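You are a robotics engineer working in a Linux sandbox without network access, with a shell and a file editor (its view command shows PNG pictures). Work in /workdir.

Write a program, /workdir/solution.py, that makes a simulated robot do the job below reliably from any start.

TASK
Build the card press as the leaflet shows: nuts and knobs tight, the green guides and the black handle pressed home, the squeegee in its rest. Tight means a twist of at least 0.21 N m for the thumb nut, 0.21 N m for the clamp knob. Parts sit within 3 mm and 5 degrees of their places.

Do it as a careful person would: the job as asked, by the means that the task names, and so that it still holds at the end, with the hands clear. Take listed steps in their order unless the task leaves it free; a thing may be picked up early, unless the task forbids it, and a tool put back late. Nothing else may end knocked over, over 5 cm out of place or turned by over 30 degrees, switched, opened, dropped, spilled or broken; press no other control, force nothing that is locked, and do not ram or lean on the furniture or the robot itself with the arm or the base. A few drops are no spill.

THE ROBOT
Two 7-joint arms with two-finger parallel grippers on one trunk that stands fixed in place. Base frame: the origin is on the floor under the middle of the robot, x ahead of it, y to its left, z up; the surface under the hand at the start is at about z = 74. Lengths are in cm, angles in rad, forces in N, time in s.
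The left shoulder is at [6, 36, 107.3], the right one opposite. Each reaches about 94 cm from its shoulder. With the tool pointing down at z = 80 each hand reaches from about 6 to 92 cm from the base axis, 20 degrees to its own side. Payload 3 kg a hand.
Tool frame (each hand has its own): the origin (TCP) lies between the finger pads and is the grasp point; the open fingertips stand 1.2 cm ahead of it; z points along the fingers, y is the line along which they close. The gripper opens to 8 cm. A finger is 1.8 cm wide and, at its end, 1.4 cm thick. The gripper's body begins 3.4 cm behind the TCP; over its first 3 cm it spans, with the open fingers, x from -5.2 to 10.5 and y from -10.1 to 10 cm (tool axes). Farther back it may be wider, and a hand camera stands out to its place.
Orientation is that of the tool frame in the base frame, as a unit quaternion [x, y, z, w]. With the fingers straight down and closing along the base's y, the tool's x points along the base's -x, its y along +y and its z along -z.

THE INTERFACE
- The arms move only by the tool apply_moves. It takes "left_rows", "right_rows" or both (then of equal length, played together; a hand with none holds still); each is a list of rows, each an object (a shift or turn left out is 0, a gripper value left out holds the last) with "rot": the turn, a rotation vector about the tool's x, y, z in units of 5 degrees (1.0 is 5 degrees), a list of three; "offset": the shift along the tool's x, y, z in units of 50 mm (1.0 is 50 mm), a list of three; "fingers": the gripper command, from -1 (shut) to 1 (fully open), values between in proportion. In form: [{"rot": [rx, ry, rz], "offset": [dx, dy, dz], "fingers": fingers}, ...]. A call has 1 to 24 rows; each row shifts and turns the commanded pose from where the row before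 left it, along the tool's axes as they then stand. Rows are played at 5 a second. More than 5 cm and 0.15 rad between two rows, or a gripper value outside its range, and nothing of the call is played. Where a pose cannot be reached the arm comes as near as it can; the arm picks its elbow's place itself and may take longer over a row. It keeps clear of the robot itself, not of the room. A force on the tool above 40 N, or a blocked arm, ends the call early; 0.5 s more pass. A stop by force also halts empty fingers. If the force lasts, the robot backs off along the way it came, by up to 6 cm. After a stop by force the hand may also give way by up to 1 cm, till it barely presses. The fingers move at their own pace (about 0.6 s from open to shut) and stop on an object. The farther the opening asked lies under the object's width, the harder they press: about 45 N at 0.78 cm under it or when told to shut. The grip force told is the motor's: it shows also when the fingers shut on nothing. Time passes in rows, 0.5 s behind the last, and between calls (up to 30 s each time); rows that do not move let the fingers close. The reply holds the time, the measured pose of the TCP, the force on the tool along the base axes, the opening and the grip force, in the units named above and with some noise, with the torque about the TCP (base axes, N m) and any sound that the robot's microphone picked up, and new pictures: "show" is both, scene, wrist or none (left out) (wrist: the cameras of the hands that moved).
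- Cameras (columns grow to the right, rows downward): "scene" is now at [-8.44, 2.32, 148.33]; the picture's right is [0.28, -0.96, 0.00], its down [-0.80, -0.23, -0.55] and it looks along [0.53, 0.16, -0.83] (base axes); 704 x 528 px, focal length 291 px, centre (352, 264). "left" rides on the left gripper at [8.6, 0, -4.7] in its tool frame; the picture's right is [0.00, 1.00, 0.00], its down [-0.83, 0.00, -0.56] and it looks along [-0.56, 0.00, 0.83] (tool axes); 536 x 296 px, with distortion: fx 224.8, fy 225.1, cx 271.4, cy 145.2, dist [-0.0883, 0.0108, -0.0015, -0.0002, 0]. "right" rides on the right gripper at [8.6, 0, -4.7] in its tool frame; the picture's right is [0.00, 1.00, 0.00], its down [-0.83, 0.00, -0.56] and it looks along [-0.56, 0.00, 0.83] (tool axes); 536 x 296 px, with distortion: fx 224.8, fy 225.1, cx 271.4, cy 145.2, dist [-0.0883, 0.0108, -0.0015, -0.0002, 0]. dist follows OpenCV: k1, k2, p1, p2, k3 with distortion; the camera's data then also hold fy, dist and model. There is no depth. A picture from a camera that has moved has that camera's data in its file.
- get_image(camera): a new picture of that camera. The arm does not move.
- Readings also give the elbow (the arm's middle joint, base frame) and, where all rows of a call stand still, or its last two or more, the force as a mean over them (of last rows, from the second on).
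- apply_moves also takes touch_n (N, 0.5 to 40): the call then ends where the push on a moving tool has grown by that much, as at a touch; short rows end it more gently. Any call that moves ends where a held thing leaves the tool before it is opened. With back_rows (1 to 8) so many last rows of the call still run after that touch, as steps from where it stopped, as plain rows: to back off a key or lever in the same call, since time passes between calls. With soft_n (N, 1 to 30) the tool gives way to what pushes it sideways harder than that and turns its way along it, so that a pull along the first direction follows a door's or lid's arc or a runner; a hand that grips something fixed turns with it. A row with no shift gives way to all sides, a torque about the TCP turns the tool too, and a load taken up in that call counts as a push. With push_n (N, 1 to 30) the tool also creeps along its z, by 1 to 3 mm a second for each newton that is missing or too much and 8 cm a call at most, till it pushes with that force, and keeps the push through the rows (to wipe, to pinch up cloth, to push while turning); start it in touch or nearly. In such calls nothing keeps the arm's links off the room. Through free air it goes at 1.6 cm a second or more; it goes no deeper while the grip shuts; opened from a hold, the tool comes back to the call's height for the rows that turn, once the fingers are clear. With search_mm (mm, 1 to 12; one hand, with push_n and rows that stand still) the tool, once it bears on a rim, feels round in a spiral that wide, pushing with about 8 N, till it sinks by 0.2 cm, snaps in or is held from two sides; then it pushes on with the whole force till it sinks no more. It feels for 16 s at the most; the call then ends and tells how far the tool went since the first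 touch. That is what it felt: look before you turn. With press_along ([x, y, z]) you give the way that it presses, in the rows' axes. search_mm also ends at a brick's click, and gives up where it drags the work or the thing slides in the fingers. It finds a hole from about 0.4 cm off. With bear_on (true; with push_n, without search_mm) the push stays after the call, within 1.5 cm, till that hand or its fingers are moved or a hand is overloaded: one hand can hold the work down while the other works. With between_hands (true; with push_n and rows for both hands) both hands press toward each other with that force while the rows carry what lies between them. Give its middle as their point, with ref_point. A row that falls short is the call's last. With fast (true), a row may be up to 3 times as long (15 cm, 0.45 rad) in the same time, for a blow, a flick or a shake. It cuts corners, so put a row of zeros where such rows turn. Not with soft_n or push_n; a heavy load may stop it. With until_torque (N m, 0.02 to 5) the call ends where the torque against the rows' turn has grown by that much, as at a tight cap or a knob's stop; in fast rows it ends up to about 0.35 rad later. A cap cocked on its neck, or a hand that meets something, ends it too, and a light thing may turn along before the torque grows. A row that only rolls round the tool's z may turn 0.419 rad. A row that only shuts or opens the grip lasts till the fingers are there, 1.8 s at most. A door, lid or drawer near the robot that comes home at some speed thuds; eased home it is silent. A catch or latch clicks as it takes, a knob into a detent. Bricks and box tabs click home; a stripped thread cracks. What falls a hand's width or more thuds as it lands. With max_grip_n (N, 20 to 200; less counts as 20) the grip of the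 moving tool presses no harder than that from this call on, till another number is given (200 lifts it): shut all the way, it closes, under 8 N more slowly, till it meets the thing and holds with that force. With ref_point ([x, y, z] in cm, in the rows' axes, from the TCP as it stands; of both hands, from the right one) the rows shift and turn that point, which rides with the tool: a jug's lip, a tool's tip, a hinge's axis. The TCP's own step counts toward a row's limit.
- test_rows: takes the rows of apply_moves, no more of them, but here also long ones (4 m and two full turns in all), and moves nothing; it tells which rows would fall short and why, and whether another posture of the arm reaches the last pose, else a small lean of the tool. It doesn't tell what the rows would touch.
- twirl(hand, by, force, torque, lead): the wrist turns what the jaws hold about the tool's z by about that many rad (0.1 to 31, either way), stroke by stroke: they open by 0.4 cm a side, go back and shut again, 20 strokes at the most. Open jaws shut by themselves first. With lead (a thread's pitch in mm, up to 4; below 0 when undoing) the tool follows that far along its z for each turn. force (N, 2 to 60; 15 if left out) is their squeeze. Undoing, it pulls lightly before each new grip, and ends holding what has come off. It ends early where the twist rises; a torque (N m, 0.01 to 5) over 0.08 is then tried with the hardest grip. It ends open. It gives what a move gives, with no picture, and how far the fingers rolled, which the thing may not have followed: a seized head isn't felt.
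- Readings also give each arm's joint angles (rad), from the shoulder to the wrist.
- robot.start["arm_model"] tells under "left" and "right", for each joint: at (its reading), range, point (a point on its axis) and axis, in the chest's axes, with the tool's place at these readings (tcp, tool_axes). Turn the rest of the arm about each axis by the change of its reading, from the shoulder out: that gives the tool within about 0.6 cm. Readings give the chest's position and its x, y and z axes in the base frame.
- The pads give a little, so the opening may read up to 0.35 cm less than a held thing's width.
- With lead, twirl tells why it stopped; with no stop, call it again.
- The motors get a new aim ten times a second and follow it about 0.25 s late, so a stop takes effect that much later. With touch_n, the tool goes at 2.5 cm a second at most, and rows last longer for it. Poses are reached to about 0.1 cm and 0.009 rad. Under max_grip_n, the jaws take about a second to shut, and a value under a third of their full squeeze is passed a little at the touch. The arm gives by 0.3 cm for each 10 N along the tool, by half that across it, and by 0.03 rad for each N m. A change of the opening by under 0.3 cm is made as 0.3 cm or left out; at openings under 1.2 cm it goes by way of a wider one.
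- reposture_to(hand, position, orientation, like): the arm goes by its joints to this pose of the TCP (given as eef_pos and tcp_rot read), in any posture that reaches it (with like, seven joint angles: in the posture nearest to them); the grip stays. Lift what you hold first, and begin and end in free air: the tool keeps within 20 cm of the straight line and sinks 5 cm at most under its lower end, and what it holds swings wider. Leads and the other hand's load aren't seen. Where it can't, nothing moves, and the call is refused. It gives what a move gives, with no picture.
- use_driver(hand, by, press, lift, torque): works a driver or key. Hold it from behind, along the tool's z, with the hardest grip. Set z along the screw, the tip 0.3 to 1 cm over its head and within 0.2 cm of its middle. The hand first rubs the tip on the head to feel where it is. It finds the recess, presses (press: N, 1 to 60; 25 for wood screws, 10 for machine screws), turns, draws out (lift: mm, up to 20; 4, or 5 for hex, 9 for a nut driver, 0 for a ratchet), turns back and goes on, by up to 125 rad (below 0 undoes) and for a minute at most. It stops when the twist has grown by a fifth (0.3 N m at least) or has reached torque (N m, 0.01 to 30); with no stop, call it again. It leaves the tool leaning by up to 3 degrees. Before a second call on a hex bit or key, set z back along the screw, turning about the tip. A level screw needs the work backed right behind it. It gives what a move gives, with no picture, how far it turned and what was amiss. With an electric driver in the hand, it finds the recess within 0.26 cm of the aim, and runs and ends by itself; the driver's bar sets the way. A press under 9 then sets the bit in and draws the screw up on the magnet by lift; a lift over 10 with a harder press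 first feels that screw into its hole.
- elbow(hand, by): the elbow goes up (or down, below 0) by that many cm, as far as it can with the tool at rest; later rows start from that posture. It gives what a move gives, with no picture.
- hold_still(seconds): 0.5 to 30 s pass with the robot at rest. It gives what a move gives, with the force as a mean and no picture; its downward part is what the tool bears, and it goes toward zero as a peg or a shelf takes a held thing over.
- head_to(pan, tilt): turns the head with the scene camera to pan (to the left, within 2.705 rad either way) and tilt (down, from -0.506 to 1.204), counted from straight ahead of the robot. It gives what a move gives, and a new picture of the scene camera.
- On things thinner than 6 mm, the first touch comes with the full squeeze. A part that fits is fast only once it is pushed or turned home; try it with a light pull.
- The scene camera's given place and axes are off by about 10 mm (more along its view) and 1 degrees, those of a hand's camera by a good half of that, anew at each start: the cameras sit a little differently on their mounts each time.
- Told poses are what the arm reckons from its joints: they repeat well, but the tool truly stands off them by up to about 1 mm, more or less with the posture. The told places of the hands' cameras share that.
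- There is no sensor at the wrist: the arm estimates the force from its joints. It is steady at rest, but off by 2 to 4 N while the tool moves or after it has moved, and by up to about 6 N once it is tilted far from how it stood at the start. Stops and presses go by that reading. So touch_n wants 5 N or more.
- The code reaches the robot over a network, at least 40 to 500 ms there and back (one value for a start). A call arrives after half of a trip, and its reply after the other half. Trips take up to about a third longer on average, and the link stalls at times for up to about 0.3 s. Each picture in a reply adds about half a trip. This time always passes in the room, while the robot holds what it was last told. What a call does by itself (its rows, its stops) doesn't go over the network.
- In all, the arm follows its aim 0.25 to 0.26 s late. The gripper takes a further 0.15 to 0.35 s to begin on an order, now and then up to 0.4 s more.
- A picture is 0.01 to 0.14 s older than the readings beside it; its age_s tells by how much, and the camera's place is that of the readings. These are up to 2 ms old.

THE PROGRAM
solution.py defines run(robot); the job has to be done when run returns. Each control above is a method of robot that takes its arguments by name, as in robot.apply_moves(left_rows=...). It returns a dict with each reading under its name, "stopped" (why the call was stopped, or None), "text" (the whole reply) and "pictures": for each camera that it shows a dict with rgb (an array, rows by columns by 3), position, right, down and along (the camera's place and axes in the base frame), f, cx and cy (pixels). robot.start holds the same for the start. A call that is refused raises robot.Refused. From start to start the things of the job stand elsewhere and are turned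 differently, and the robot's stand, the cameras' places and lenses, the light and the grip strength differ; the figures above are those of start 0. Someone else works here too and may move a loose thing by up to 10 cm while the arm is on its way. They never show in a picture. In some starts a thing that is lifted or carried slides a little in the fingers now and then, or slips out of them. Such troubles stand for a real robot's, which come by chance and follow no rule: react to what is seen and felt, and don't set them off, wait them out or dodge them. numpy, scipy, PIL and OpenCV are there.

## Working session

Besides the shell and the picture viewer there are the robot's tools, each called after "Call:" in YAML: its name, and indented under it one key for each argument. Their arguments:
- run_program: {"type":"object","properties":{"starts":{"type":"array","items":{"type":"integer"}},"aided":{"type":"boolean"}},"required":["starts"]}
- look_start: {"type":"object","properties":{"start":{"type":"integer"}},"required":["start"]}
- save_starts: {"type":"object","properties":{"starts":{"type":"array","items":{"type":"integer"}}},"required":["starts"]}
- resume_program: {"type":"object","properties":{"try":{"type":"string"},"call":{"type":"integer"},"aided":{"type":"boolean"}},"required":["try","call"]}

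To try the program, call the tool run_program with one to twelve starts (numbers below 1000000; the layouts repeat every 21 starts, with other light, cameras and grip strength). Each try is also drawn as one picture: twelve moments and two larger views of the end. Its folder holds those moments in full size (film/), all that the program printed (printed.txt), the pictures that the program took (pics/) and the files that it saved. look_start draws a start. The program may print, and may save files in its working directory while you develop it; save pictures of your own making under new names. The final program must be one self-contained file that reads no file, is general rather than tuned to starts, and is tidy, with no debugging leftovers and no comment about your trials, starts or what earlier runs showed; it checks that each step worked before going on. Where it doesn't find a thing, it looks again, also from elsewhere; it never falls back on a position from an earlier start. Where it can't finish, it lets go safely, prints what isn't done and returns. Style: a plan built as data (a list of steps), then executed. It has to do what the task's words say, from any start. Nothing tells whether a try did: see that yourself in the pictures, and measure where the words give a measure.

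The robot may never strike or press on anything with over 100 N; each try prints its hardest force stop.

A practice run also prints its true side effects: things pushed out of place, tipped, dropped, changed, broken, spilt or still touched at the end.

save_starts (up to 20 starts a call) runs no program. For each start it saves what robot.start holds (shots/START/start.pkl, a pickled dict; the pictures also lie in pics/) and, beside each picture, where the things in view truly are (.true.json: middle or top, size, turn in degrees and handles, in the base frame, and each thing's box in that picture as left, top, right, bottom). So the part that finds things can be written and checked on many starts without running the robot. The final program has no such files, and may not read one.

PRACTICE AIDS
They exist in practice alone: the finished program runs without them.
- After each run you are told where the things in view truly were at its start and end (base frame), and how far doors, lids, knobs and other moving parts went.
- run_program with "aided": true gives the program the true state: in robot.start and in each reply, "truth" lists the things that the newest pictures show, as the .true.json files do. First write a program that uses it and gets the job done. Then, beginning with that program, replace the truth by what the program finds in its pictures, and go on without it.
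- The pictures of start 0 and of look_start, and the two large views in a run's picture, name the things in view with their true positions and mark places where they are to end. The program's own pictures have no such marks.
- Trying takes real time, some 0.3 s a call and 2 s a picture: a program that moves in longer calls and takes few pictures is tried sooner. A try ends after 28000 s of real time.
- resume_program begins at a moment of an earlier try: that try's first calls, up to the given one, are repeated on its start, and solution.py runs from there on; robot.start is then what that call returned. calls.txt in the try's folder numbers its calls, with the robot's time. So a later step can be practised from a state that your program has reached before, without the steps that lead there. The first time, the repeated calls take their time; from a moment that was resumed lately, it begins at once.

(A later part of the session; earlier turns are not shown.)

```bash
cd /workdir/runs; grep -h "DRAGGED\|SETBACK\|limits\|memory" 019_*/log.txt | cut -c1-230; grep -h "touch_n': 18\|touch_n': 5" 019_start2/log.txt | head -12 | cut -c1-220
```

```text
[0 0 1] limits (-1, -1) (-1, -1) (-1, -1) ['MemTotal:        4080368 kB', 'MemFree:         3453656 kB', 'MemAvailable:    3601732 kB'] 2
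[68 135 125] memory 286 56.26
[85 175 149] DRAGGED block [3.5 0.  0. ] [0.7 0.  0. ] 0 0
[99 211 171] DRAGGED block [-3.23 -1.34  0.  ] [-2.1 -0.9  0. ] 0 0
[112 239 188] DRAGGED beam [3.5 0.  0. ] [0. 0. 0.] 0 0
[128 279 213] DRAGGED cover [0.  3.5 0. ] [0.  2.7 0. ] 0 0
[140 304 226] DRAGGED cover [-0.  -3.5  0. ] [ 0.  -2.8  0. ] 0 0
[155 341 246] DRAGGED nut [-3.5  0.   0. ] [-0.3  0.   0. ] 0 0
[155 341 246] SETBACK the nut is not where it was
[169 377 265] DRAGGED nut [ 2.47 -2.47  0.  ] [ 0.6 -0.3  0.4] 0 42
[169 377 265] SETBACK the nut is not where it was
[184 412 283] DRAGGED guide [-2.47 -2.47  0.  ] [-0.6 -2.2  0. ] 114 114
[184 412 283] SETBACK the guide is not where it was
[201 462 307] DRAGGED guide [-0.  -3.5  0. ] [-1.2 -1.8  0. ] 114 114
[217 504 328] DRAGGED guide [-2.47 -2.47  0.  ] [-0.9  0.1  0. ] 114 114
[231 540 348] DRAGGED guide [ 1.34 -3.23  0.  ] [ 0.7 -1.3  0. ] 114 114
[244 570 366] DRAGGED screen [0.  3.5 0. ] [0.  0.4 0. ] 0 0
[258 607 387] DRAGGED bar [-3.5  0.   0. ] [-1.7  0.   0. ] 0 0
[270 632 400] DRAGGED knob [ 3.23 -1.34  0.  ] [ 2.3 -0.8  0. ] 0 0
[282 654 413] DRAGGED knob [ 2.47 -2.47  0.  ] [ 2.  -1.7  0. ] 0 0
[296 692 436] SETBACK the handle is not where it was
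[296 692 436] memory 286 84.44
[0 0 1] limits (-1, -1) (-1, -1) (-1, -1) ['MemTotal:        4080368 kB', 'MemFree:         3453656 kB', 'MemAvailable:    3601732 kB'] 2
[70 150 126] memory 289 52.68
[86 195 151] DRAGGED block [-3.5  0.   0. ] [-2.3  0.   0. ] 0 0
[103 241 177] DRAGGED block [-3.23 -1.34  0.  ] [ 0.  -0.1  0. ] 11 10
[116 266 193] DRAGGED beam [0.  3.5 0. ] [0.1 0.7 0. ] 0 0
[131 307 217] DRAGGED cover [3.5 0.  0. ] [ 0.7 -0.1  0. ] 0 0
[131 307 217] SETBACK the cover is not where it was
[145 343 238] DRAGGED cover [-3.5  0.   0. ] [-2.7  0.   0. ] 0 0
[160 382 261] DRAGGED nut [-1.34  3.23  0.  ] [-0.5  1.3  0.4] 0 42
[175 428 283] DRAGGED nut [0.  3.5 0. ] [0.2 1.  0. ] 90 90
[191 470 304] DRAGGED guide [ 1.34 -3.23  0.  ] [ 1.  -1.6  0.5] 114 139
[208 516 327] DRAGGED guide [-2.47 -2.47  0.  ] [-1.7  0.2  0. ] 114 114
[224 556 349] DRAGGED guide [ 1.34 -3.23  0.  ] [ 0.2 -1.7  0. ] 114 114
[238 593 370] DRAGGED guide [-0.  -3.5  0. ] [-1.6 -1.2 -0.4] 114 141
[238 593 370] SETBACK the guide is not where it was
[254 628 389] DRAGGED screen [ 2.47 -2.47  0.  ] [ 0.2 -0.1  0. ] 0 0
[266 655 406] DRAGGED bar [ 2.47 -2.47  0.  ] [ 0.1 -0.1  0. ] 4 4
[266 655 406] SETBACK the bar is not where it was
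[283 698 431] DRAGGED knob [-1.34 -3.23  0.  ] [-0.4 -1.1  0.2] 0 43
[298 736 450] DRAGGED knob [-0.  -3.5  0. ] [-0.4 -1.2  0.2] 43 90
[312 774 473] SETBACK the handle is not where it was
[312 774 473] memory 296 80.08
[76 157 137]     l 11 {'touch_n': 5}  [ 39.87 -16.94  78.07] e [-0.03 -0.09  0.57] [0.1 0.1 0.3] F [0. 1. 1.] T [0.04 0.   0.34] w 0.0 21 J31/44/27 stopped in row 11 (left hand): the force on the tool changed by as much 
[77 159 140]     l 8 {'touch_n': 18}  [ 43.48 -17.02  78.27] e [ 0.11 -0.08  0.35] [-0.3  0.1  0. ] F [-1. -1.  9.] T [ 0.13 -0.01  0.15] w 0.0 21 J30/46/27
[92 194 160]     l 11 {'touch_n': 5}  [43.8  -6.65 78.08] e [0.12 0.09 0.57] [0.2 0.1 0.3] F [0. 1. 1.] T [-0.01  0.13  0.13] w 0.0 21 J21/36/26 stopped in row 10 (left hand): the force on the tool changed by as much as 
[93 197 163]     l 8 {'touch_n': 18}  [40.67 -7.95 78.04] e [0.1  0.04 0.11] [-0.  -0.3  0.2] F [5. 3. 6.] T [-0.11  0.15  0.17] w 0.0 21 J23/35/26
[105 228 182]     l 11 {'touch_n': 5}  [36.86 42.04 78.1 ] e [0.03 0.   0.51] [-0.1 -0.1 -0.1] F [0. 2. 0.] T [-0.07  0.04  0.15] w 0.99 0 J-19/10/3 stops so far: 1, the hardest at 40 N stopped in row 11 (left hand): the
[106 230 183]     l 8 {'touch_n': 18}  [38.05 42.05 78.12] e [-2.31  0.01  0.17] [ 0. -0. -0.] F [ 0.  0. -0.] T [-0.06  0.03  0.13] w 0.0 0 J-19/11/4 stops so far: 2, the hardest at 40 N stopped in row 5 (left hand): th
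[121 262 202]     l 11 {'touch_n': 5}  [ 46.47 -24.99  77.02] e [-0.03 -0.04  0.61] [ 0.1 -0.1  0.1] F [-1.  1.  2.] T [-0.1   0.04  0.25] w 0.0 21 J42/58/20 stops so far: 2, the hardest at 40 N stopped in row 11 (left h
[122 264 205]     l 8 {'touch_n': 18}  [ 46.47 -21.57  77.01] e [ 0.   -0.08  0.14] [-0.2 -0.1  0.1] F [ 1. -3.  4.] T [0.04 0.03 0.21] w 0.0 21 J38/54/20 stops so far: 2, the hardest at 40 N
[134 293 220]     r 11 {'touch_n': 5}  [ 56.03 -35.74  76.11] e [-0.01  0.02  0.56] [ 0.1 -0.1 -0.2] F [ 0. -2.  0.] T [0.21 0.02 0.19] w 0.0 21 J-11/29/9 stops so far: 2, the hardest at 40 N stopped in row 11 (right han
[135 296 222]     r 8 {'touch_n': 18}  [ 56.05 -39.32  76.08] e [ 0.02 -0.08  0.12] [0. 0. 0.] F [-0.  0.  4.] T [0.1  0.11 0.03] w 0.0 21 J-15/29/9 stops so far: 2, the hardest at 40 N
[147 323 236]     l 11 {'touch_n': 5}  [49.45 -7.34 77.62] e [0.36 0.1  0.56] [0.  0.1 0.3] F [-0.  0.  2.] T [-0.06  0.1   0.32] w 0.0 21 J27/40/18 stops so far: 2, the hardest at 40 N stopped in row 10 (left hand): the
[148 325 239]     l 8 {'touch_n': 18}  [45.81 -7.37 77.47] e [-0.14 -0.03 -0.  ] [0. 0. 0.] F [1. 0. 1.] T [0.13 0.14 0.  ] w 0.0 21 J29/37/17 stops so far: 2, the hardest at 40 N
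```

```bash
cd /workdir/src && ls -la && wc -l *.py && cat build.sh && cat x_opt.py && cat x_run.py
```

```text
total 340
drwxr-xr-x  2 agent agent  4096 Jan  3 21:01 .
drwxr-xr-x 10 agent agent  4096 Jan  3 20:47 ..
-rw-r--r--  1 agent agent  8603 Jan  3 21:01 a_geom.py
-rw-r--r--  1 agent agent  5159 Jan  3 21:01 b_model.py
-rw-r--r--  1 agent agent  7501 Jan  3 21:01 b_model2.py
-rwxr-xr-x  1 agent agent   191 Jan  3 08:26 build.sh
-rw-r--r--  1 agent agent  8994 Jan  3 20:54 c_view.py
-rw-r--r--  1 agent agent   224 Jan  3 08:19 cal0.npy
-rw-r--r--  1 agent agent  1911 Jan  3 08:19 cal0.py
-rw-r--r--  1 agent agent   224 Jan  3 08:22 cal1.npy
-rw-r--r--  1 agent agent  1863 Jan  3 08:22 cal1.py
-rw-r--r--  1 agent agent 19261 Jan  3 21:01 d_find.py
-rw-r--r--  1 agent agent  5130 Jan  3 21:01 dev_pre.py
-rw-r--r--  1 agent agent 14653 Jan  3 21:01 e_arm.py
-rw-r--r--  1 agent agent   435 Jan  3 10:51 ed.py
-rw-r--r--  1 agent agent  2380 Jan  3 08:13 explib.py
-rw-r--r--  1 agent agent  2901 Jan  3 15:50 f1.py
-rw-r--r--  1 agent agent  3059 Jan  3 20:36 f2.py
-rw-r--r--  1 agent agent 13318 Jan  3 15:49 f_world.py
-rw-r--r--  1 agent agent 10074 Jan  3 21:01 g_plan.py
-rw-r--r--  1 agent agent 12416 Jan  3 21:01 h_skill.py
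-rw-r--r--  1 agent agent  1787 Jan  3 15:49 k_run.py
-rwxr-xr-x  1 agent agent   553 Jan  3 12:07 lg.sh
-rw-r--r--  1 agent agent  1761 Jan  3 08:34 m1.py
-rw-r--r--  1 agent agent  1300 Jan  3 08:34 m2.py
-rw-r--r--  1 agent agent  3810 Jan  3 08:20 meas.py
-rw-r--r--  1 agent agent  2181 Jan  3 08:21 meas2.py
-rw-r--r--  1 agent agent  1959 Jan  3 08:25 meas3.py
-rw-r--r--  1 agent agent  2822 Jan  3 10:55 off.py
-rw-r--r--  1 agent agent  2620 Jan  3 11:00 p1.py
-rw-r--r--  1 agent agent   475 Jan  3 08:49 p2.py
-rw-r--r--  1 agent agent  3028 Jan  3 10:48 r1.py
-rw-r--r--  1 agent agent   585 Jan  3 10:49 r2.py
-rw-r--r--  1 agent agent   332 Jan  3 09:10 res.py
-rwxr-xr-x  1 agent agent   566 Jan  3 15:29 sb.sh
-rw-r--r--  1 agent agent  1144 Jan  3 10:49 st.py
-rw-r--r--  1 agent agent  2754 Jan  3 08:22 t.py
-rw-r--r--  1 agent agent   925 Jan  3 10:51 t1.py
-rw-r--r--  1 agent agent   718 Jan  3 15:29 t10.py
-rw-r--r--  1 agent agent   768 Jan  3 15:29 t11.py
-rw-r--r--  1 agent agent   351 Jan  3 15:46 t12.py
-rw-r--r--  1 agent agent  1422 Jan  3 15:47 t13.py
-rw-r--r--  1 agent agent  1533 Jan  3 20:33 t14.py
-rw-r--r--  1 agent agent  2381 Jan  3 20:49 t15.py
-rw-r--r--  1 agent agent   952 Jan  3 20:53 t16.py
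-rw-r--r--  1 agent agent   491 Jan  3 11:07 t2.py
-rw-r--r--  1 agent agent  1237 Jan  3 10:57 t3.py
-rw-r--r--  1 agent agent   585 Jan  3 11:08 t4.py
-rw-r--r--  1 agent agent   556 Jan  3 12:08 t5.py
-rw-r--r--  1 agent agent   281 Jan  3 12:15 t6.py
-rw-r--r--  1 agent agent  1135 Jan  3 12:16 t7.py
-rw-r--r--  1 agent agent  1192 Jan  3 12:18 t8.py
-rw-r--r--  1 agent agent  1702 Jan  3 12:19 t9.py
-rw-r--r--  1 agent agent  1823 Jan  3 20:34 tr.py
-rw-r--r--  1 agent agent   580 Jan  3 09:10 vf.py
-rw-r--r--  1 agent agent   332 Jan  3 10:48 vt.py
-rw-r--r--  1 agent agent   158 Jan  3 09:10 vv.py
-rw-r--r--  1 agent agent   417 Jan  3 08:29 x_data.py
-rw-r--r--  1 agent agent  1124 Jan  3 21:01 x_drag.py
-rw-r--r--  1 agent agent   667 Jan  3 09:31 x_e1.py
-rw-r--r--  1 agent agent  1285 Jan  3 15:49 x_inj.py
-rw-r--r--  1 agent agent   125 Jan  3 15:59 x_opt.py
-rw-r--r--  1 agent agent   877 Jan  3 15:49 x_run.py
   229 a_geom.py
    95 b_model.py
   137 b_model2.py
   173 c_view.py
    35 cal0.py
    34 cal1.py
   364 d_find.py
    63 dev_pre.py
   283 e_arm.py
    11 ed.py
    50 explib.py
    38 f1.py
    44 f2.py
   242 f_world.py
   181 g_plan.py
   266 h_skill.py
    40 k_run.py
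    31 m1.py
    21 m2.py
    49 meas.py
    26 meas2.py
    24 meas3.py
    46 off.py
    36 p1.py
     9 p2.py
    46 r1.py
     8 r2.py
     5 res.py
    18 st.py
    53 t.py
    17 t1.py
    14 t10.py
    13 t11.py
     8 t12.py
    21 t13.py
    23 t14.py
    34 t15.py
    16 t16.py
    10 t2.py
    21 t3.py
    11 t4.py
     9 t5.py
    10 t6.py
    21 t7.py
    22 t8.py
    28 t9.py
    23 tr.py
     8 vf.py
     7 vt.py
     3 vv.py
    10 x_data.py
    17 x_drag.py
    10 x_e1.py
    22 x_inj.py
     3 x_opt.py
    21 x_run.py
  3059 total
#!/bin/bash
# usage: build.sh [extra files]: a development build with logging
cd /workdir/src; cat a_geom.py dev_pre.py [b-k]_*.py "$@" > ../solution.py; python3 -m py_compile ../solution.py
LAST = 17
SEED = 1
CHANCE = {'': 0.22, 'cover': 0.5, 'beam': 0.5, 'screen': 0.4, 'bar': 0.5, 'squeegee': 0.5, 'guide': 0.06}


_build, _prepare, _run = Builder.build, Builder.prepare, run
def _b(self, step):
    number = [s is step for s in _PLAN].index(True)
    if _D.get('step') != number: dbg_checkpoint(self, number)
    _D['step'] = number; _D['w'] = self
    _build(self, step)
def _p(self, plan):
    if self.robot.start['clock'] > 1: dbg_restore(self)
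    else: _prepare(self, _PLAN)
Builder.build, Builder.prepare, _PLAN = _b, _p, list(PLAN)
def run(robot):
    first = 0
    if robot.start['clock'] > 1:
        state = _pk.loads(__import__('base64').b64decode(_RESUME)); first = state['number']
        robot.start.setdefault('arm_model', state['model'][0]); robot.start.setdefault('chest position', state['model'][1])
    PLAN[:] = _PLAN[first:LAST]
    global print
    print = lambda *a, _print=print, **k: _print(*a, **k) if 'file' in k or a[0] != 'In place:' else None
    _run(robot)
```

```bash
cd /workdir/src && cat h_skill.py
```

```text
# ---------------------------------------------------------------- handling parts

TWIST = 0.38


@dataclass
class Step:
    """A part and its place on the base. way: how far above that place it first meets what takes it;
    finish: what makes it fast; on: the earlier part that takes it; pitch: that of its thread, in mm."""
    name: str
    spot: tuple
    way: float
    finish: str = "lay"
    on: str = None
    yaw: float = 0
    pitch: float = 0

    @property
    def place(self):
        return pose(self.spot, turn(Z * self.yaw))


def upright(at):
    return pose(at[:3, 3], swing(at[:3, 2], np.sign(at[2, 2]) * Z) @ at[:3, :3])


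def nearest_alike(kind, at, other):
    """Of the poses in which a part looks as at this one, the nearest to the other."""
    if kind.fold > 12:
        return pose(at[:3, 3], swing(other[:3, 2], at[:3, 2]) @ other[:3, :3])
    return min(at @ kind.symmetries, key=lambda alike: length(difference(other, alike)[3:]))


class Builder(Workplace):
    """Carries out the steps of the plan."""

    def prepare(self, plan):
        self.parts = [Part(KINDS[step.name]) for step in plan]
        self.find_base()
        self.calibrate()
        overview = self.overview(self.first_survey)
        self.find_leaflet(overview)
        self.take_stock(overview, self.table + ANY_FLOOR[:1])

    def carrier(self, step):
        return next((part for part in self.parts if part.kind.name == step.on and part.seated), None)

    def goal(self, step):
        """The place of a step's part, with the play of the part that takes it."""
        carrier = self.carrier(step)
        return (carrier.pose @ inverse(carrier.seated.place) if carrier else self.base) @ step.place

    def miss(self, part, step):
        """How far a part is off its place: sideways, upward, leaning and turned."""
        goal = self.base @ step.place
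        off = difference(goal, nearest_alike(part.kind, part.pose, goal))
        dbg('miss', step.name, off, dbg_true(step.name, goal[:3, 3]).get('centre'))
        return length(off[:2]), off[2], length(off[3:5]), 0 if part.kind.axial else abs(off[5])

    def drag(self, part, heights):
        cost, arm, tool, shift = best_drag(self.arms, part, heights)
        part.drags += (shift,)
        if cost < np.inf:
            self.go(arm, shifted(tool, 2.5 * Z), 0)
            arm.move(shifted(tool, -0.5 * Z), 1.5, touch_n=5)
            arm.move(shifted(arm.aim, shift - 0.15 * Z), 2.5, touch_n=18)
            part.pose = shifted(part.pose, 0.8 * shift)

    def grasp(self, part, handling, fumbled=False):
        """Measure a loose part and shut the fingers on it. Gives the arm, and whether the grasp is exact.
        A part is dragged instead if no grasp has room, or if rough ones have not made it lie better."""
        kind, heights = part.kind, self.heights(part)
        cost, arm, tool, width = handling.first_grasp(part.pose, heights)
        if cost == np.inf:
            arm, tool = self.nearer_arm(part.pose[:3, 3]), pose(rot=DOWN)
        views = self.look_around(arm, part, heading(-tool[:3, 0]))
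        self.measure(part, views)
        cost, arm, tool, width = handling.first_grasp(part.pose, heights)
        exact = cost < np.inf
        if not exact:
            cost, arm, tool, width = rough_grasp(self.arms, kind, part.pose, heights)
            if cost == np.inf or fumbled:
                self.drag(part, heights)
                raise Setback(f"the fingers could not get at the {kind.name}")
        self.go(arm, shifted(tool, 3.2 * way_up(tool)), opening(tool, width, heights))
        before, view = part.pose, arm.look()
        self.measure(part, views + [view])
        part.pose = nearest_alike(kind, part.pose, before)
        change = difference(before, part.pose)
        dbg('follow', change)
        if length(change[:3]) > 0.4 or length(change[3:]) > 8 or rating(kind, part.pose, [view], self.solids(part)) < 0.18:
            raise Setback(f"the {kind.name} does not lie as it seemed to")
        tool = part.pose @ inverse(before) @ tool
        if not (arm.settle(shifted(tool, 2.5 * way_up(tool))) and arm.move(tool, 2.5, touch_n=8)):
            arm.shunned.append(tool)
            raise Setback(f"the fingers met something on the way to the {kind.name}")
        arm.grip = inverse(arm.pose) @ part.pose
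        arm.open_to(0, max_grip_n=200)
        arm.load, arm.source, part.pose = part, part.pose, None
        return arm, exact

    def check_grip(self, arm):
        """See how the held part sits in the fingers. Gives the view, or None if that does not show it."""
        kind, view = arm.load.kind, arm.look()
        if arm.width < 0.3:
            raise Setback(f"the {kind.name} is not in the fingers")
        fits = [fit(kind.shape, arm.pose, [view], (5, 4, 3, 2, 1.5), (0.1, 0.1, 0.01, 0.7, 0.7, 0.7), within=arm.grip)]
        fits += [fit(kind.shape, shifted(arm.pose, -slid * Z), [view], (9, 6, 4, 3, 2, 1.5), (0.5, 0.1, 0.5, 3, 10, 3),
                     within=arm.grip) for slid in (0, 0.5)]
        scores = [edge_score(kind.shape, at, [view]) for at in fits]
        best = np.argmax(np.add(scores, [0.15, 0, 0]))
        dbg_grip(arm, fits[best], scores[best], view, np.array(scores))
        if scores[best] < 0.33:
            return None
        arm.grip = inverse(arm.pose) @ fits[best]
        view.hand_solids += [solid.moved(fits[best]) for solid in kind.shape.solids]
        return view

    def set_down(self, arm, lying):
        part = arm.load
        self.go(arm, shifted(lying @ inverse(arm.grip), 3 * Z))
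        self.check_grip(arm)
        arm.move(shifted(lying @ inverse(arm.grip), 0.03 * Z), 2.5, touch_n=7)
        arm.let_go()
        part.pose = self.settled(part.kind, part.pose)
        arm.rise(3)

    def insert(self, arm, tool, step):
        """Bring the held part over its place, take aim again, and lower it as far as it goes."""
        carrier, within = self.carrier(step), inverse(self.goal(step)) @ tool @ arm.grip
        self.go(arm, shifted(tool, (step.way + 1.2) * Z))
        view = self.check_grip(arm)
        if not view:
            raise Setback(f"the {step.name} has shifted in the fingers")
        self.track_base([view])
        if carrier:
            shape, others = carrier.kind.shape, self.solids(carrier)
            seen = fit(shape, carrier.pose, [view], (4, 3, 2, 1.5), (0.1, 0.1, 0.005, 1e-3, 1e-3, 0.2), others)
            dbg('carrier', difference(carrier.pose, seen), edge_score(shape, seen, [view], others))
            if edge_score(shape, seen, [view], others) > 0.55:
                carrier.pose = seen
        tool = self.goal(step) @ within @ inverse(arm.grip)
        entered = tool[2, 3] + {"lay": 0.3, "press": 0.5, "screw": 1}[step.finish]
        arm.settle(shifted(tool, (step.way + 0.3) * Z))
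        arm.move(tool, 1.2, touch_n=9)
        dbg('inserted', difference(tool @ arm.grip, arm.pose @ arm.grip))
        if arm.pose[2, 3] > entered:
            arm.play([arm.aim] * 5, push_n=10, search_mm=3, press_along=(-arm.aim[2, :3]).tolist())
            dbg('searched', difference(tool @ arm.grip, arm.pose @ arm.grip))
            if step.finish == "lay":
                arm.move(tool, 1.2, touch_n=9)
        if arm.pose[2, 3] > entered or arm.width < 0.3:
            raise Setback(f"the {step.name} does not go in")

    def lay(self, arm, step):
        arm.let_go()

    def press(self, arm, step):
        """Push the part with the shut fingertips till it snaps home."""
        part, snaps = arm.load, arm.snaps
        arm.let_go()
        part.pose[2, 3] = self.goal(step)[2, 3]
        top = pose(part.pose[:3, 3] + Z * (part.kind.shape.corners[:, 2].max() + 1.2), upright(arm.aim))
        self.go(arm, shifted(top, 1.2 * Z))
        arm.open_to(0)
        for force in (29, 34):
            arm.move(shifted(top, 0.7 * Z), 2)
            arm.move(shifted(top, -1.8 * Z), 0.6, touch_n=force)
            dbg('pressed', arm.pose[2, 3] - top[2, 3], arm.snaps - snaps)
            if arm.snaps > snaps:
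                break

    def screw(self, arm, step):
        """Run a nut down its stud till it takes the twist asked."""
        part, seat = arm.load, self.goal(step)[2, 3]
        part.pose, arm.load = arm.pose @ arm.grip, None
        part.pose[2, 3] = seat
        arm.call("twirl", by=12, torque=TWIST, lead=step.pitch)
        for _ in range(7):
            if arm.stopped:
                break
            arm.move(upright(shifted(arm.aim, (seat + 0.85 - arm.aim[2, 3]) * Z)))
            arm.call("twirl", by=31, torque=TWIST, lead=0.1)
        slipped = re.search(r"at about ([\d.]+) N m", arm.stopped)
        if not ("torque asked" in arm.stopped or slipped and float(slipped[1]) > 0.75 * TWIST):
            raise Setback(f"the {step.name} is not tight")

    def bring(self, part, step):
        """Put a part into its place, turning it over or changing hands as needed. Gives the arm."""
        handling = Handling(self, part.kind, self.goal(step), self.heights(part))
        fumbles = 0
        for _ in range(6):
            aside, above, lean, _ = self.miss(part, step)
            arm, exact = self.grasp(part, handling, fumbles > 1)
            fumbles += not exact
            if step.finish != "lay" and aside < 0.8 and above < step.way - 0.4 and lean < 12:
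                return arm
            arm.rise(3)
            known = exact and self.check_grip(arm)
            tool = handling.goal_tool(arm) if known else None
            if tool is not None:
                self.insert(arm, tool, step)
                return arm
            self.set_down(arm, handling.resting_place(arm, aside=not known))
        raise Setback(f"the {step.name} would not turn the right way up")

    def choose(self, step):
        """The part for a step: one that lies on the base already, or else the handiest."""
        kind = KINDS[step.name]
        loose = [part for part in self.parts if part.kind is kind and not part.seated]
        if all(part.pose is None for part in loose):
            self.find(loose[0])
        handling = Handling(self, kind, self.goal(step), self.heights())
        return min((part for part in loose if part.pose is not None),
                   key=lambda part: (not self.over_base(part.pose[:3, 3], 0.5),
                                     handling.first_grasp(part.pose, self.heights(part))[0]))

    def clear_base(self, but):
        """Take loose parts that have come to lie on the base off it."""
        for part in self.parts:
            if part is not but and not part.seated and part.pose is not None and self.over_base(part.pose[:3, 3], 0.5):
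                handling = Handling(self, part.kind, self.base @ part.kind.rests[0], self.ground)
                arm, _ = self.grasp(part, handling)
                arm.rise(3)
                self.set_down(arm, handling.resting_place(arm, aside=True))

    def sits(self, arm, part, step, yaw):
        views = self.look_around(arm, part, yaw)
        self.track_base(views)
        self.measure(part, views)
        aside, above, lean, turned = self.miss(part, step)
        dbg('RESULT', step.name, np.array([aside, above, lean, turned]))
        allowed = 0.24 if step.finish == "lay" and part.placings < 3 else 0.38
        return aside < allowed and abs(above) < 0.3 and max(lean, turned) < 4.5

    def build(self, step):
        part = self.choose(step)
        self.clear_base(but=part)
        arm = self.bring(part, step)
        getattr(self, step.finish)(arm, step)
        part.placings += 1
        arm.rise(3)
        yaw = heading(-arm.aim[:3, 0])
        if not (self.sits(arm, part, step, yaw) or self.sits(arm, part, step, yaw + 120)):
            raise Setback(f"the {step.name} does not sit in its place")
        goal = self.goal(step)
        part.pose, part.seated = upright(nearest_alike(part.kind, part.pose, goal)), step
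        part.pose[2, 3] = goal[2, 3]

    def free_hands(self):
        """Lift the hands clear, and put what they still hold back where it was."""
        for arm in self.arms:
            if arm.load:
                arm.look()
                if arm.width < 0.3:
                    arm.load = None
            if arm.aim[2, 3] < self.table + 12:
                arm.rise(3)
            if arm.load:
                self.set_down(arm, arm.source)

    def recover(self):
        self.free_hands()
        self.review()
```

```bash
cd /workdir/src && cat e_arm.py && cat k_run.py && cat x_drag.py x_inj.py
```

```text
# ---------------------------------------------------------------- room for the hands

class HeightMap:
    """How high things stand over each spot of the table."""

    CELL, LOW, CELLS = 0.15, np.array([5.0, -90.0]), (800, 1400)

    def __init__(self, solids, under=None):
        self.tops = np.zeros(self.CELLS, np.float32) if under is None else under.tops.copy()
        self.widened = {0: self.tops}
        for solid in solids:
            low, high = self.cells(solid.corners.min(0)), self.cells(solid.corners.max(0)) + 1
            window = np.s_[low[0]:high[0], low[1]:high[1]]
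            spots = np.moveaxis(np.mgrid[window], 0, -1) * self.CELL + self.LOW
            rise = np.where(abs(solid.normals[:, 2]) < 1e-6, 1e-6, solid.normals[:, 2])
            levels = (solid.offsets - spots @ solid.normals[:, :2].T) / rise
            top, bottom = levels[..., rise > 0].min(-1), levels[..., rise < 0].max(-1)
            self.tops[window] = np.maximum(self.tops[window], np.where(top >= bottom, top, 0))

    def cells(self, points):
        cells = np.rint((points[..., :2] - self.LOW) / self.CELL).astype(np.int32)
        return np.clip(cells, 0, np.array(self.CELLS, np.int32) - 1)

    def height(self, points, within=0):
        """The highest top within that distance of each point."""
        if within not in self.widened:
            size = 2 * round(within / self.CELL) + 1
            form = cv2.MORPH_ELLIPSE if within < 2 else cv2.MORPH_RECT
            self.widened[within] = cv2.dilate(self.tops, cv2.getStructuringElement(form, (size, size)))
        cells = self.cells(points)
        return self.widened[within][cells[..., 0], cells[..., 1]]

    def headroom(self, poses, points, within):
        """For each pose, the least height of its points over everything within that distance."""
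        placed = np.asarray(points, np.float32) @ np.swapaxes(poses[:, :3, :3], 1, 2).astype(np.float32)
        placed += poses[:, None, :3, 3]
        return (placed[..., 2] - self.height(placed, within)).min(1)


# ---------------------------------------------------------------- the arms

def way_up(tools):
    """The direction nearest to straight up that keeps a part between the open fingers."""
    return unit(Z - tools[..., :3, 1] * tools[..., 2:3, 1])


def glide(start, end, twist=None):
    """Poses along the straight way; with a twist, the tool rolls by that much as its axis swings."""
    shares = np.linspace(0, 1, 25)[:, None]
    if twist is None:
        rots = start[:3, :3] @ turn(shares * difference(start, end)[3:])
    else:
        lean = turn_vector(swing(start[:3, 2], end[:3, 2]))
        rots = turn(shares * lean) @ start[:3, :3] @ turn(shares * twist * Z)
    spots = start[:3, 3] + shares * (end[:3, 3] - start[:3, 3])
    return np.array([pose(spot, rot) for spot, rot in zip(spots, rots)])


def paced(way, speed):
    """One pose a row along the way, setting off and arriving gently. speed is in cm a second."""
    steps = np.array([difference(a, b) for a, b in zip(way, way[1:])])
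    rows = np.r_[0, np.cumsum(np.maximum(length(steps[:, :3]) * 5 / speed, length(steps[:, 3:]) / 8) + 1e-6)]
    for count in itertools.count(1):
        strides = np.minimum(1, np.minimum(np.arange(count) + 1, count - np.arange(count)) * 8 / speed)
        if strides.sum() >= rows[-1]:
            break
    marks = np.interp(np.cumsum(strides) * rows[-1] / strides.sum(), rows, np.arange(len(way)))
    legs = np.minimum(marks.astype(int), len(steps) - 1)
    return [nudged(way[leg], steps[leg] * (mark - leg)) for leg, mark in zip(legs, marks)]


@dataclass
class Postures:
    """For each of some tool poses: the strain of the best posture (infinite out of reach), its
    wrist and elbow, and the bearing of the wrist about the tool's axis."""
    strain: np.ndarray
    wrist: np.ndarray
    elbow: np.ndarray
    bearing: np.ndarray


class Arm:
    """One arm: what it was told, what it reads, what it holds, and its camera."""

    UPPER, FORE, TOOL, CRANK = 32.66, 39.28, 20.7, 8.8
    UPPER_KINK, FORE_KINK = np.radians([14.63, 12.13])

    def __init__(self, robot, hand):
        self.robot, self.hand = robot, hand
        self.side = 1 if hand == "left" else -1
        model = robot.start["arm_model"][hand]
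        self.shoulder = np.add(model["point"][0], robot.start["chest position"])
        self.limits = np.degrees(model["range"])
        self.rest_joints = list(model["at"])
        self.correction, self.white = np.eye(4), np.full(3, 180.0)
        self.mounts, self.shunned = [], []
        self.load = self.grip = self.source = None
        self.snaps = 0
        self.read(robot.start)
        self.aim = self.pose

    def read(self, reply):
        def reading(name):
            return np.array(reply[f"{self.hand}_{name}"], float)
        self.pose = pose(reading("eef_pos"), Rotation.from_quat(reading("tcp_rot")).as_matrix())
        self.force, self.torque = reading("ft_force"), reading("ft_torque")
        self.width, self.squeeze = float(reading("grip_width")), float(reading("gripper_force"))
        self.joints, self.elbow = np.degrees(reading("joint angles")), reading("elbow")
        self.stopped, self.text = reply["stopped"] or "", reply["text"]
        self.snaps += bool(re.search("heard:.*snap", self.text))
        picture = reply.get("pictures", {}).get(self.hand)
        if picture:
            self.mounts.append(inverse(self.pose) @ camera_pose(picture))
            mean = np.mean(self.mounts, 0)
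            self.mount = pose(mean[:3, 3], Rotation.from_matrix(mean[:3, :3]).as_matrix())
            self.pose = camera_pose(picture) @ inverse(self.mount)
            fingers = [solid.moved(self.pose) for solid in finger_solids(self.width, 0.15)]
            self.view = View(picture, self.correction, fingers, self.white)
            dbg_view(self, picture, reply)

    def call(self, control, **arguments):
        """Run a control that steers the tool by itself, and go on from where it ends."""
        reply = getattr(self.robot, control)(hand=self.hand, **arguments)
        self.read(reply)
        dbg_keys(reply)
        dbg_call(self, control, arguments)
        self.aim = self.pose

    def play(self, poses, width=None, **options):
        """Move through these poses, one a row. Tells whether the tool got to the last of them."""
        for first in range(0, len(poses), 24):
            rows = []
            for target in poses[first:first + 24]:
                step = difference(self.aim, target) / 5
                rows.append({"offset": step[:3].round(6).tolist(), "rot": step[3:].round(6).tolist()})
                self.aim = target
            if width is not None:
                rows[0]["fingers"] = float(np.clip(width / 4 - 1, -1, 1))
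            self.read(self.robot.apply_moves(**{f"{self.hand}_rows": rows}, **options))
            dbg_call(self, len(rows), dict(options, width=width))
            miss = difference(self.aim, self.pose)
            astray = length(miss[:3]) > 0.5 or length(miss[3:]) > 2
            if self.stopped or astray or "push_n" in options or "soft_n" in options:
                self.aim = self.pose
            if self.stopped or astray:
                return False
        return True

    def move(self, target, speed=10, **options):
        return self.play(paced(glide(self.aim, target), speed), **options)

    def open_to(self, width, **options):
        self.play([self.aim], width, **options)

    def let_go(self):
        self.load.pose, self.load = self.pose @ self.grip, None
        self.open_to(self.width + 1)

    def rise(self, height):
        self.move(shifted(self.aim, height * (Z if self.load else way_up(self.aim))), 6)

    def look(self):
        """A picture taken at rest in free air, where the readings also tell how the aim has drifted."""
        self.play([self.aim], show="wrist")
        self.aim = nudged(self.aim, difference(self.aim, self.pose) * np.repeat([0.5, 0.15], 3))
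        return self.view

    def postures(self, tools):
        """Solve the arm for each tool pose, trying every bearing of the wrist about the tool's axis."""
        tools = np.asarray(tools, np.float32)
        low, high = self.limits[6]
        last_joint = np.linspace(low + 10, high - 10, 45, dtype=np.float32)
        bearing = np.radians(180 + self.side * last_joint)
        x, y, z, spot = (tools[:, None, :3, k] for k in range(4))
        crank = np.cos(bearing)[:, None] * x + np.sin(bearing)[:, None] * y
        wrist = spot - self.TOOL * z - self.CRANK * crank
        span = length(wrist - self.shoulder)
        out = (wrist - self.shoulder) / span[..., None]
        aside = unit(np.cross(Z, out))
        up = np.cross(out, aside)

        def corner(a, b, opposite):
            return np.arccos(np.clip((a * a + b * b - opposite ** 2) / (2 * a * b), -1, 1))

        def dot(a, b):
            return np.einsum("...k,...k", a, b)
        fold = np.degrees(np.pi - corner(self.UPPER, self.FORE, span) + self.UPPER_KINK + self.FORE_KINK)
        droop, lift = corner(self.FORE, span, self.UPPER) + self.FORE_KINK, corner(self.UPPER, span, self.FORE)
        hinge = np.cross(crank, z)
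        wanted = dot(out, hinge) / np.tan(droop) / (np.hypot(dot(up, hinge), dot(aside, hinge)) + 1e-9)
        swivel = np.arctan2(dot(aside, hinge), dot(up, hinge)) - np.arccos(np.clip(wanted, -1, 1))
        to_elbow = np.cos(swivel)[..., None] * up + np.sin(swivel)[..., None] * aside
        forearm = np.cos(droop)[..., None] * out - np.sin(droop)[..., None] * to_elbow
        bend = np.degrees(np.arctan2(dot(forearm, crank), dot(forearm, z)))
        roll = np.degrees(np.arccos(np.clip(dot(np.cross(to_elbow, out), hinge), -1, 1)))
        swivel = abs(wrap(np.degrees(swivel)))
        strain = ((swivel / 30) ** 2 + (np.maximum(0, fold - 158) / 8) ** 2
                  + (np.maximum(0, span - 67) / 4) ** 2 + (np.maximum(0, roll - 70) / 40) ** 2
                  + (np.maximum(0, 25 - bend) / 20) ** 2
                  + (np.maximum(0, abs(last_joint - (low + high) / 2) - 125) / 30) ** 2)
        strain[(abs(wanted) > 1) | (swivel > 35) | (fold > self.limits[3, 1] - 1.5) | (span > 71.2)
               | (roll > 125) | (bend < 5) | (bend > 165)] = np.inf
        elbow = self.shoulder + self.UPPER * (np.cos(lift)[..., None] * out + np.sin(lift)[..., None] * to_elbow)
        best = strain.argmin(1)
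        chosen = np.arange(len(tools)), best
        return Postures(strain[chosen], wrist[chosen], elbow[chosen], np.degrees(bearing[best]))

    def strain(self, tools, heights):
        """The strain of each tool pose: more near the other shoulder and near poses that have failed,
        and infinite where the wrist or the forearm has no room."""
        found = self.postures(tools)
        found.strain += (np.maximum(0, 32 - length(found.wrist - self.shoulder * [1, -1, 1])) / 3) ** 2
        for failed in self.shunned:
            away = length((tools - failed)[:, :3, 3])
            found.strain += 3 * (away < 15) + 10 * (away + 2 * length((tools - failed)[:, :3, 0]) < 1)
        for share in (0, 0.3):
            spots = found.wrist + share * (found.elbow - found.wrist)
            for within, above in ((4.5, 9), (8, 5)):
                found.strain[spots[:, 2] < heights.height(spots, within) + above] = np.inf
        return found.strain

    def twist_to(self, target):
        """The roll on the way to the target that keeps the last joint within its range."""
        swung = swing(self.aim[:3, 2], target[:3, 2]) @ self.aim[:3, :3]
        twist = turn_vector(swung.T @ target[:3, :3])[2]
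        expected = 180 + self.side * self.joints[6] - self.postures([target]).bearing[0]
        return expected + wrap(twist - expected)

    def route(self, target, heights, width):
        """A free way to the target: up, across with all the turning, and down."""
        twist = self.twist_to(target)
        points = [PALM_POINTS, finger_points(self.width), finger_points(width)]
        if self.load:
            points.append(carry(self.grip, self.load.kind.skin))
        points, best = np.vstack(points), (np.inf, None)
        arch = np.sin(np.linspace(0, np.pi, 25))[:, None]
        for bow in ([0, 0, 0], [8, 0, 0], [-8, 0, 0], [16, 0, 0], [-16, 0, 0], [0, 0, 12]):
            way = glide(self.aim, target, twist)
            way[:, :3, 3] += arch * bow
            lack = 1.2 - heights.headroom(way, points, 1.5)
            rise = np.maximum(0, np.minimum(np.maximum.accumulate(lack), np.maximum.accumulate(lack[::-1])[::-1]))
            way[:, 2, 3] += ndimage.uniform_filter1d(ndimage.maximum_filter1d(rise, 9, mode="nearest"), 7, mode="nearest")
            cost = rise.max() + length(np.array(bow)) / 4 + np.minimum(self.strain(way, heights), 60).sum() / 4
            if cost < best[0]:
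                best = cost, [self.aim, *way, target]
            if cost < 6:
                break
        return best[1]

    def travel(self, target, heights, width=None):
        """Go to the target over everything on the table; a width is set on the way."""
        for attempt in range(2):
            if abs(self.joints[[0, 2]]).max() > 125 and (attempt or not self.load):
                self.unwind()
            way = self.route(target, heights, self.width if width is None else width)
            if self.play(paced(way, 16 if self.load else 23), width):
                if self.postures([target]).elbow[0, 2] - self.elbow[2] > 2:
                    self.raise_elbow()
                return
            if self.stopped and "reach" not in self.stopped:
                break
            self.raise_elbow()
        self.shunned.append(target)
        raise Setback(f"the {self.hand} hand did not get there: {self.stopped or 'out of reach'}")

    def raise_elbow(self):
        with suppress(self.robot.Refused):
            self.call("elbow", by=20)

    def unwind(self):
        """The shoulder's joints can wind up against each other: go back to the usual posture, high up."""
        self.move(shifted(self.aim, (self.shoulder[2] - self.aim[2, 3]) * Z), 16)
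        with suppress(self.robot.Refused):
            if self.aim[2, 3] > self.shoulder[2] - 8:
                self.call("reposture_to", position=(self.shoulder + 40 * X).tolist(), orientation=[0, 1, 0, 0],
                          like=self.rest_joints)

    def settle(self, target):
        """Come exactly to a pose close by. The arm ignores very small steps, so it takes a run-up."""
        off = pose(target[:3, 3] + [0.25, 0.25, 0.4], turn([1.4, 1.4, 1.4]) @ target[:3, :3])
        return self.play(paced(glide(self.aim, off), 10) + [target])


# ---------------------------------------------------------------- the leaflet

PLAN = [*(Step("block", (10.5, 10.5 * side, 0.99), 4.4) for side in SIDES),
        Step("beam", (9.2, 0, 1.01), 1.9),
        *(Step("cover", (10.5, 10.5 * side, 2.41), 2.45) for side in SIDES),
        *(Step("nut", (12.6, 10.5 * side, 3.83), 1.57, "screw", pitch=1.25) for side in SIDES),
        *(Step("guide", hole + 0.21 * Z, 1.1, "press") for hole in GUIDE_HOLES),
        Step("screen", (-0.9, 0, 1.2), 1.8),
        Step("bar", (7.9, 0, 2.42), 2.4, on="beam", yaw=90),
        *(Step("knob", (7.9, 5.5 * side, 4.08), 1.52, "screw", on="bar", pitch=1) for side in SIDES),
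        Step("handle", (-7.9, 0, 4.02), 1.15, "press", on="screen"),
        Step("squeegee", (-13, 0, 3.68), 1.1)]
ATTEMPTS = 10


def persist(builder, action, recover):
    """Do something till it works, recovering after each setback. Tells whether it did."""
    for attempt in range(ATTEMPTS):
        try:
            if attempt and recover:
                builder.recover()
            action()
            return True
        except (Setback, builder.robot.Refused) as setback:
            dbg('SETBACK', setback)
            print("Setback:", setback)
    return False


def run(robot):
    builder, steps = Builder(robot), list(PLAN)
    if persist(builder, lambda: builder.prepare(PLAN), recover=False):
        while steps and persist(builder, lambda: builder.build(steps[0]), recover=True):
            print("In place:", steps.pop(0).name)
        persist(builder, builder.free_hands, recover=False)
        for arm in builder.arms:
            persist(builder, lambda: builder.park(arm), recover=False)
    print("Not done: " + ", ".join(step.name for step in steps) if steps else "The card press is built.")


def run(robot):
    import resource
    w = Builder(robot); w.prepare(PLAN)
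    dbg('memory', resource.getrusage(0).ru_maxrss // 1000, resource.getrusage(0).ru_utime)
    for part in w.parts[:-1]:
        try:
            arm = w.nearer_arm(part.pose[:3, 3]); w.measure(part, w.look_around(arm, part, 0))
            before = dbg_true(part.kind.name, part.pose[:3, 3]); w.drag(part, w.heights(part)); w.free_hands()
            vs = w.look_around(arm, part, 0); after = dbg_true(part.kind.name, part.pose[:3, 3])
            if before and after: dbg('DRAGGED', part.kind.name, part.drags[-1], np.subtract(after['centre'], before['centre']), before['tilt'], after['tilt'])
            w.measure(part, vs)
        except Setback as e:
            dbg('SETBACK', e); part.pose = part.last_seen if part.pose is None else part.pose
    dbg('memory', resource.getrusage(0).ru_maxrss // 1000, resource.getrusage(0).ru_utime)


import random as _rn
_travel = Arm.travel
def _t(self, target, heights, width=None):
    key = _D.get('step'); done = _D.setdefault('injected', set())
    rng = _D.setdefault('rng', _rn.Random(SEED + int(1e4 * abs(self.robot.start['left_eef_pos'][0]))))
    if self.load and key not in done and rng.random() < CHANCE.get(self.load.kind.name, CHANCE['']):
        done.add(key)
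        poses = paced(self.route(target, heights, self.width), 16)
        k = rng.randrange(len(poses)); first = max(0, k - 19)
        self.play(poses[:first]); rows = []
        for p in poses[first:k + 3]:
            step = difference(self.aim, p) / 5; self.aim = p
            rows.append({"offset": step[:3].round(6).tolist(), "rot": step[3:].round(6).tolist()})
        rows[k - first]['fingers'] = float(min(1, (self.width + 3) / 4 - 1))
        self.read(self.robot.apply_moves(**{f"{self.hand}_rows": rows})); dbg_call(self, len(rows), {}); self.aim = self.pose
        self.open_to(min(8, self.width + 1)); self.move(shifted(self.aim, 4 * Z)); self.open_to(0)
        dbg('INJECT', self.load.kind.name, '%d/%d' % (k, len(poses)), (inverse(_D['w'].base) @ self.pose @ self.grip)[:3, 3])
        raise Setback('the injected drop')
    return _travel(self, target, heights, width)
Arm.travel = _t
```

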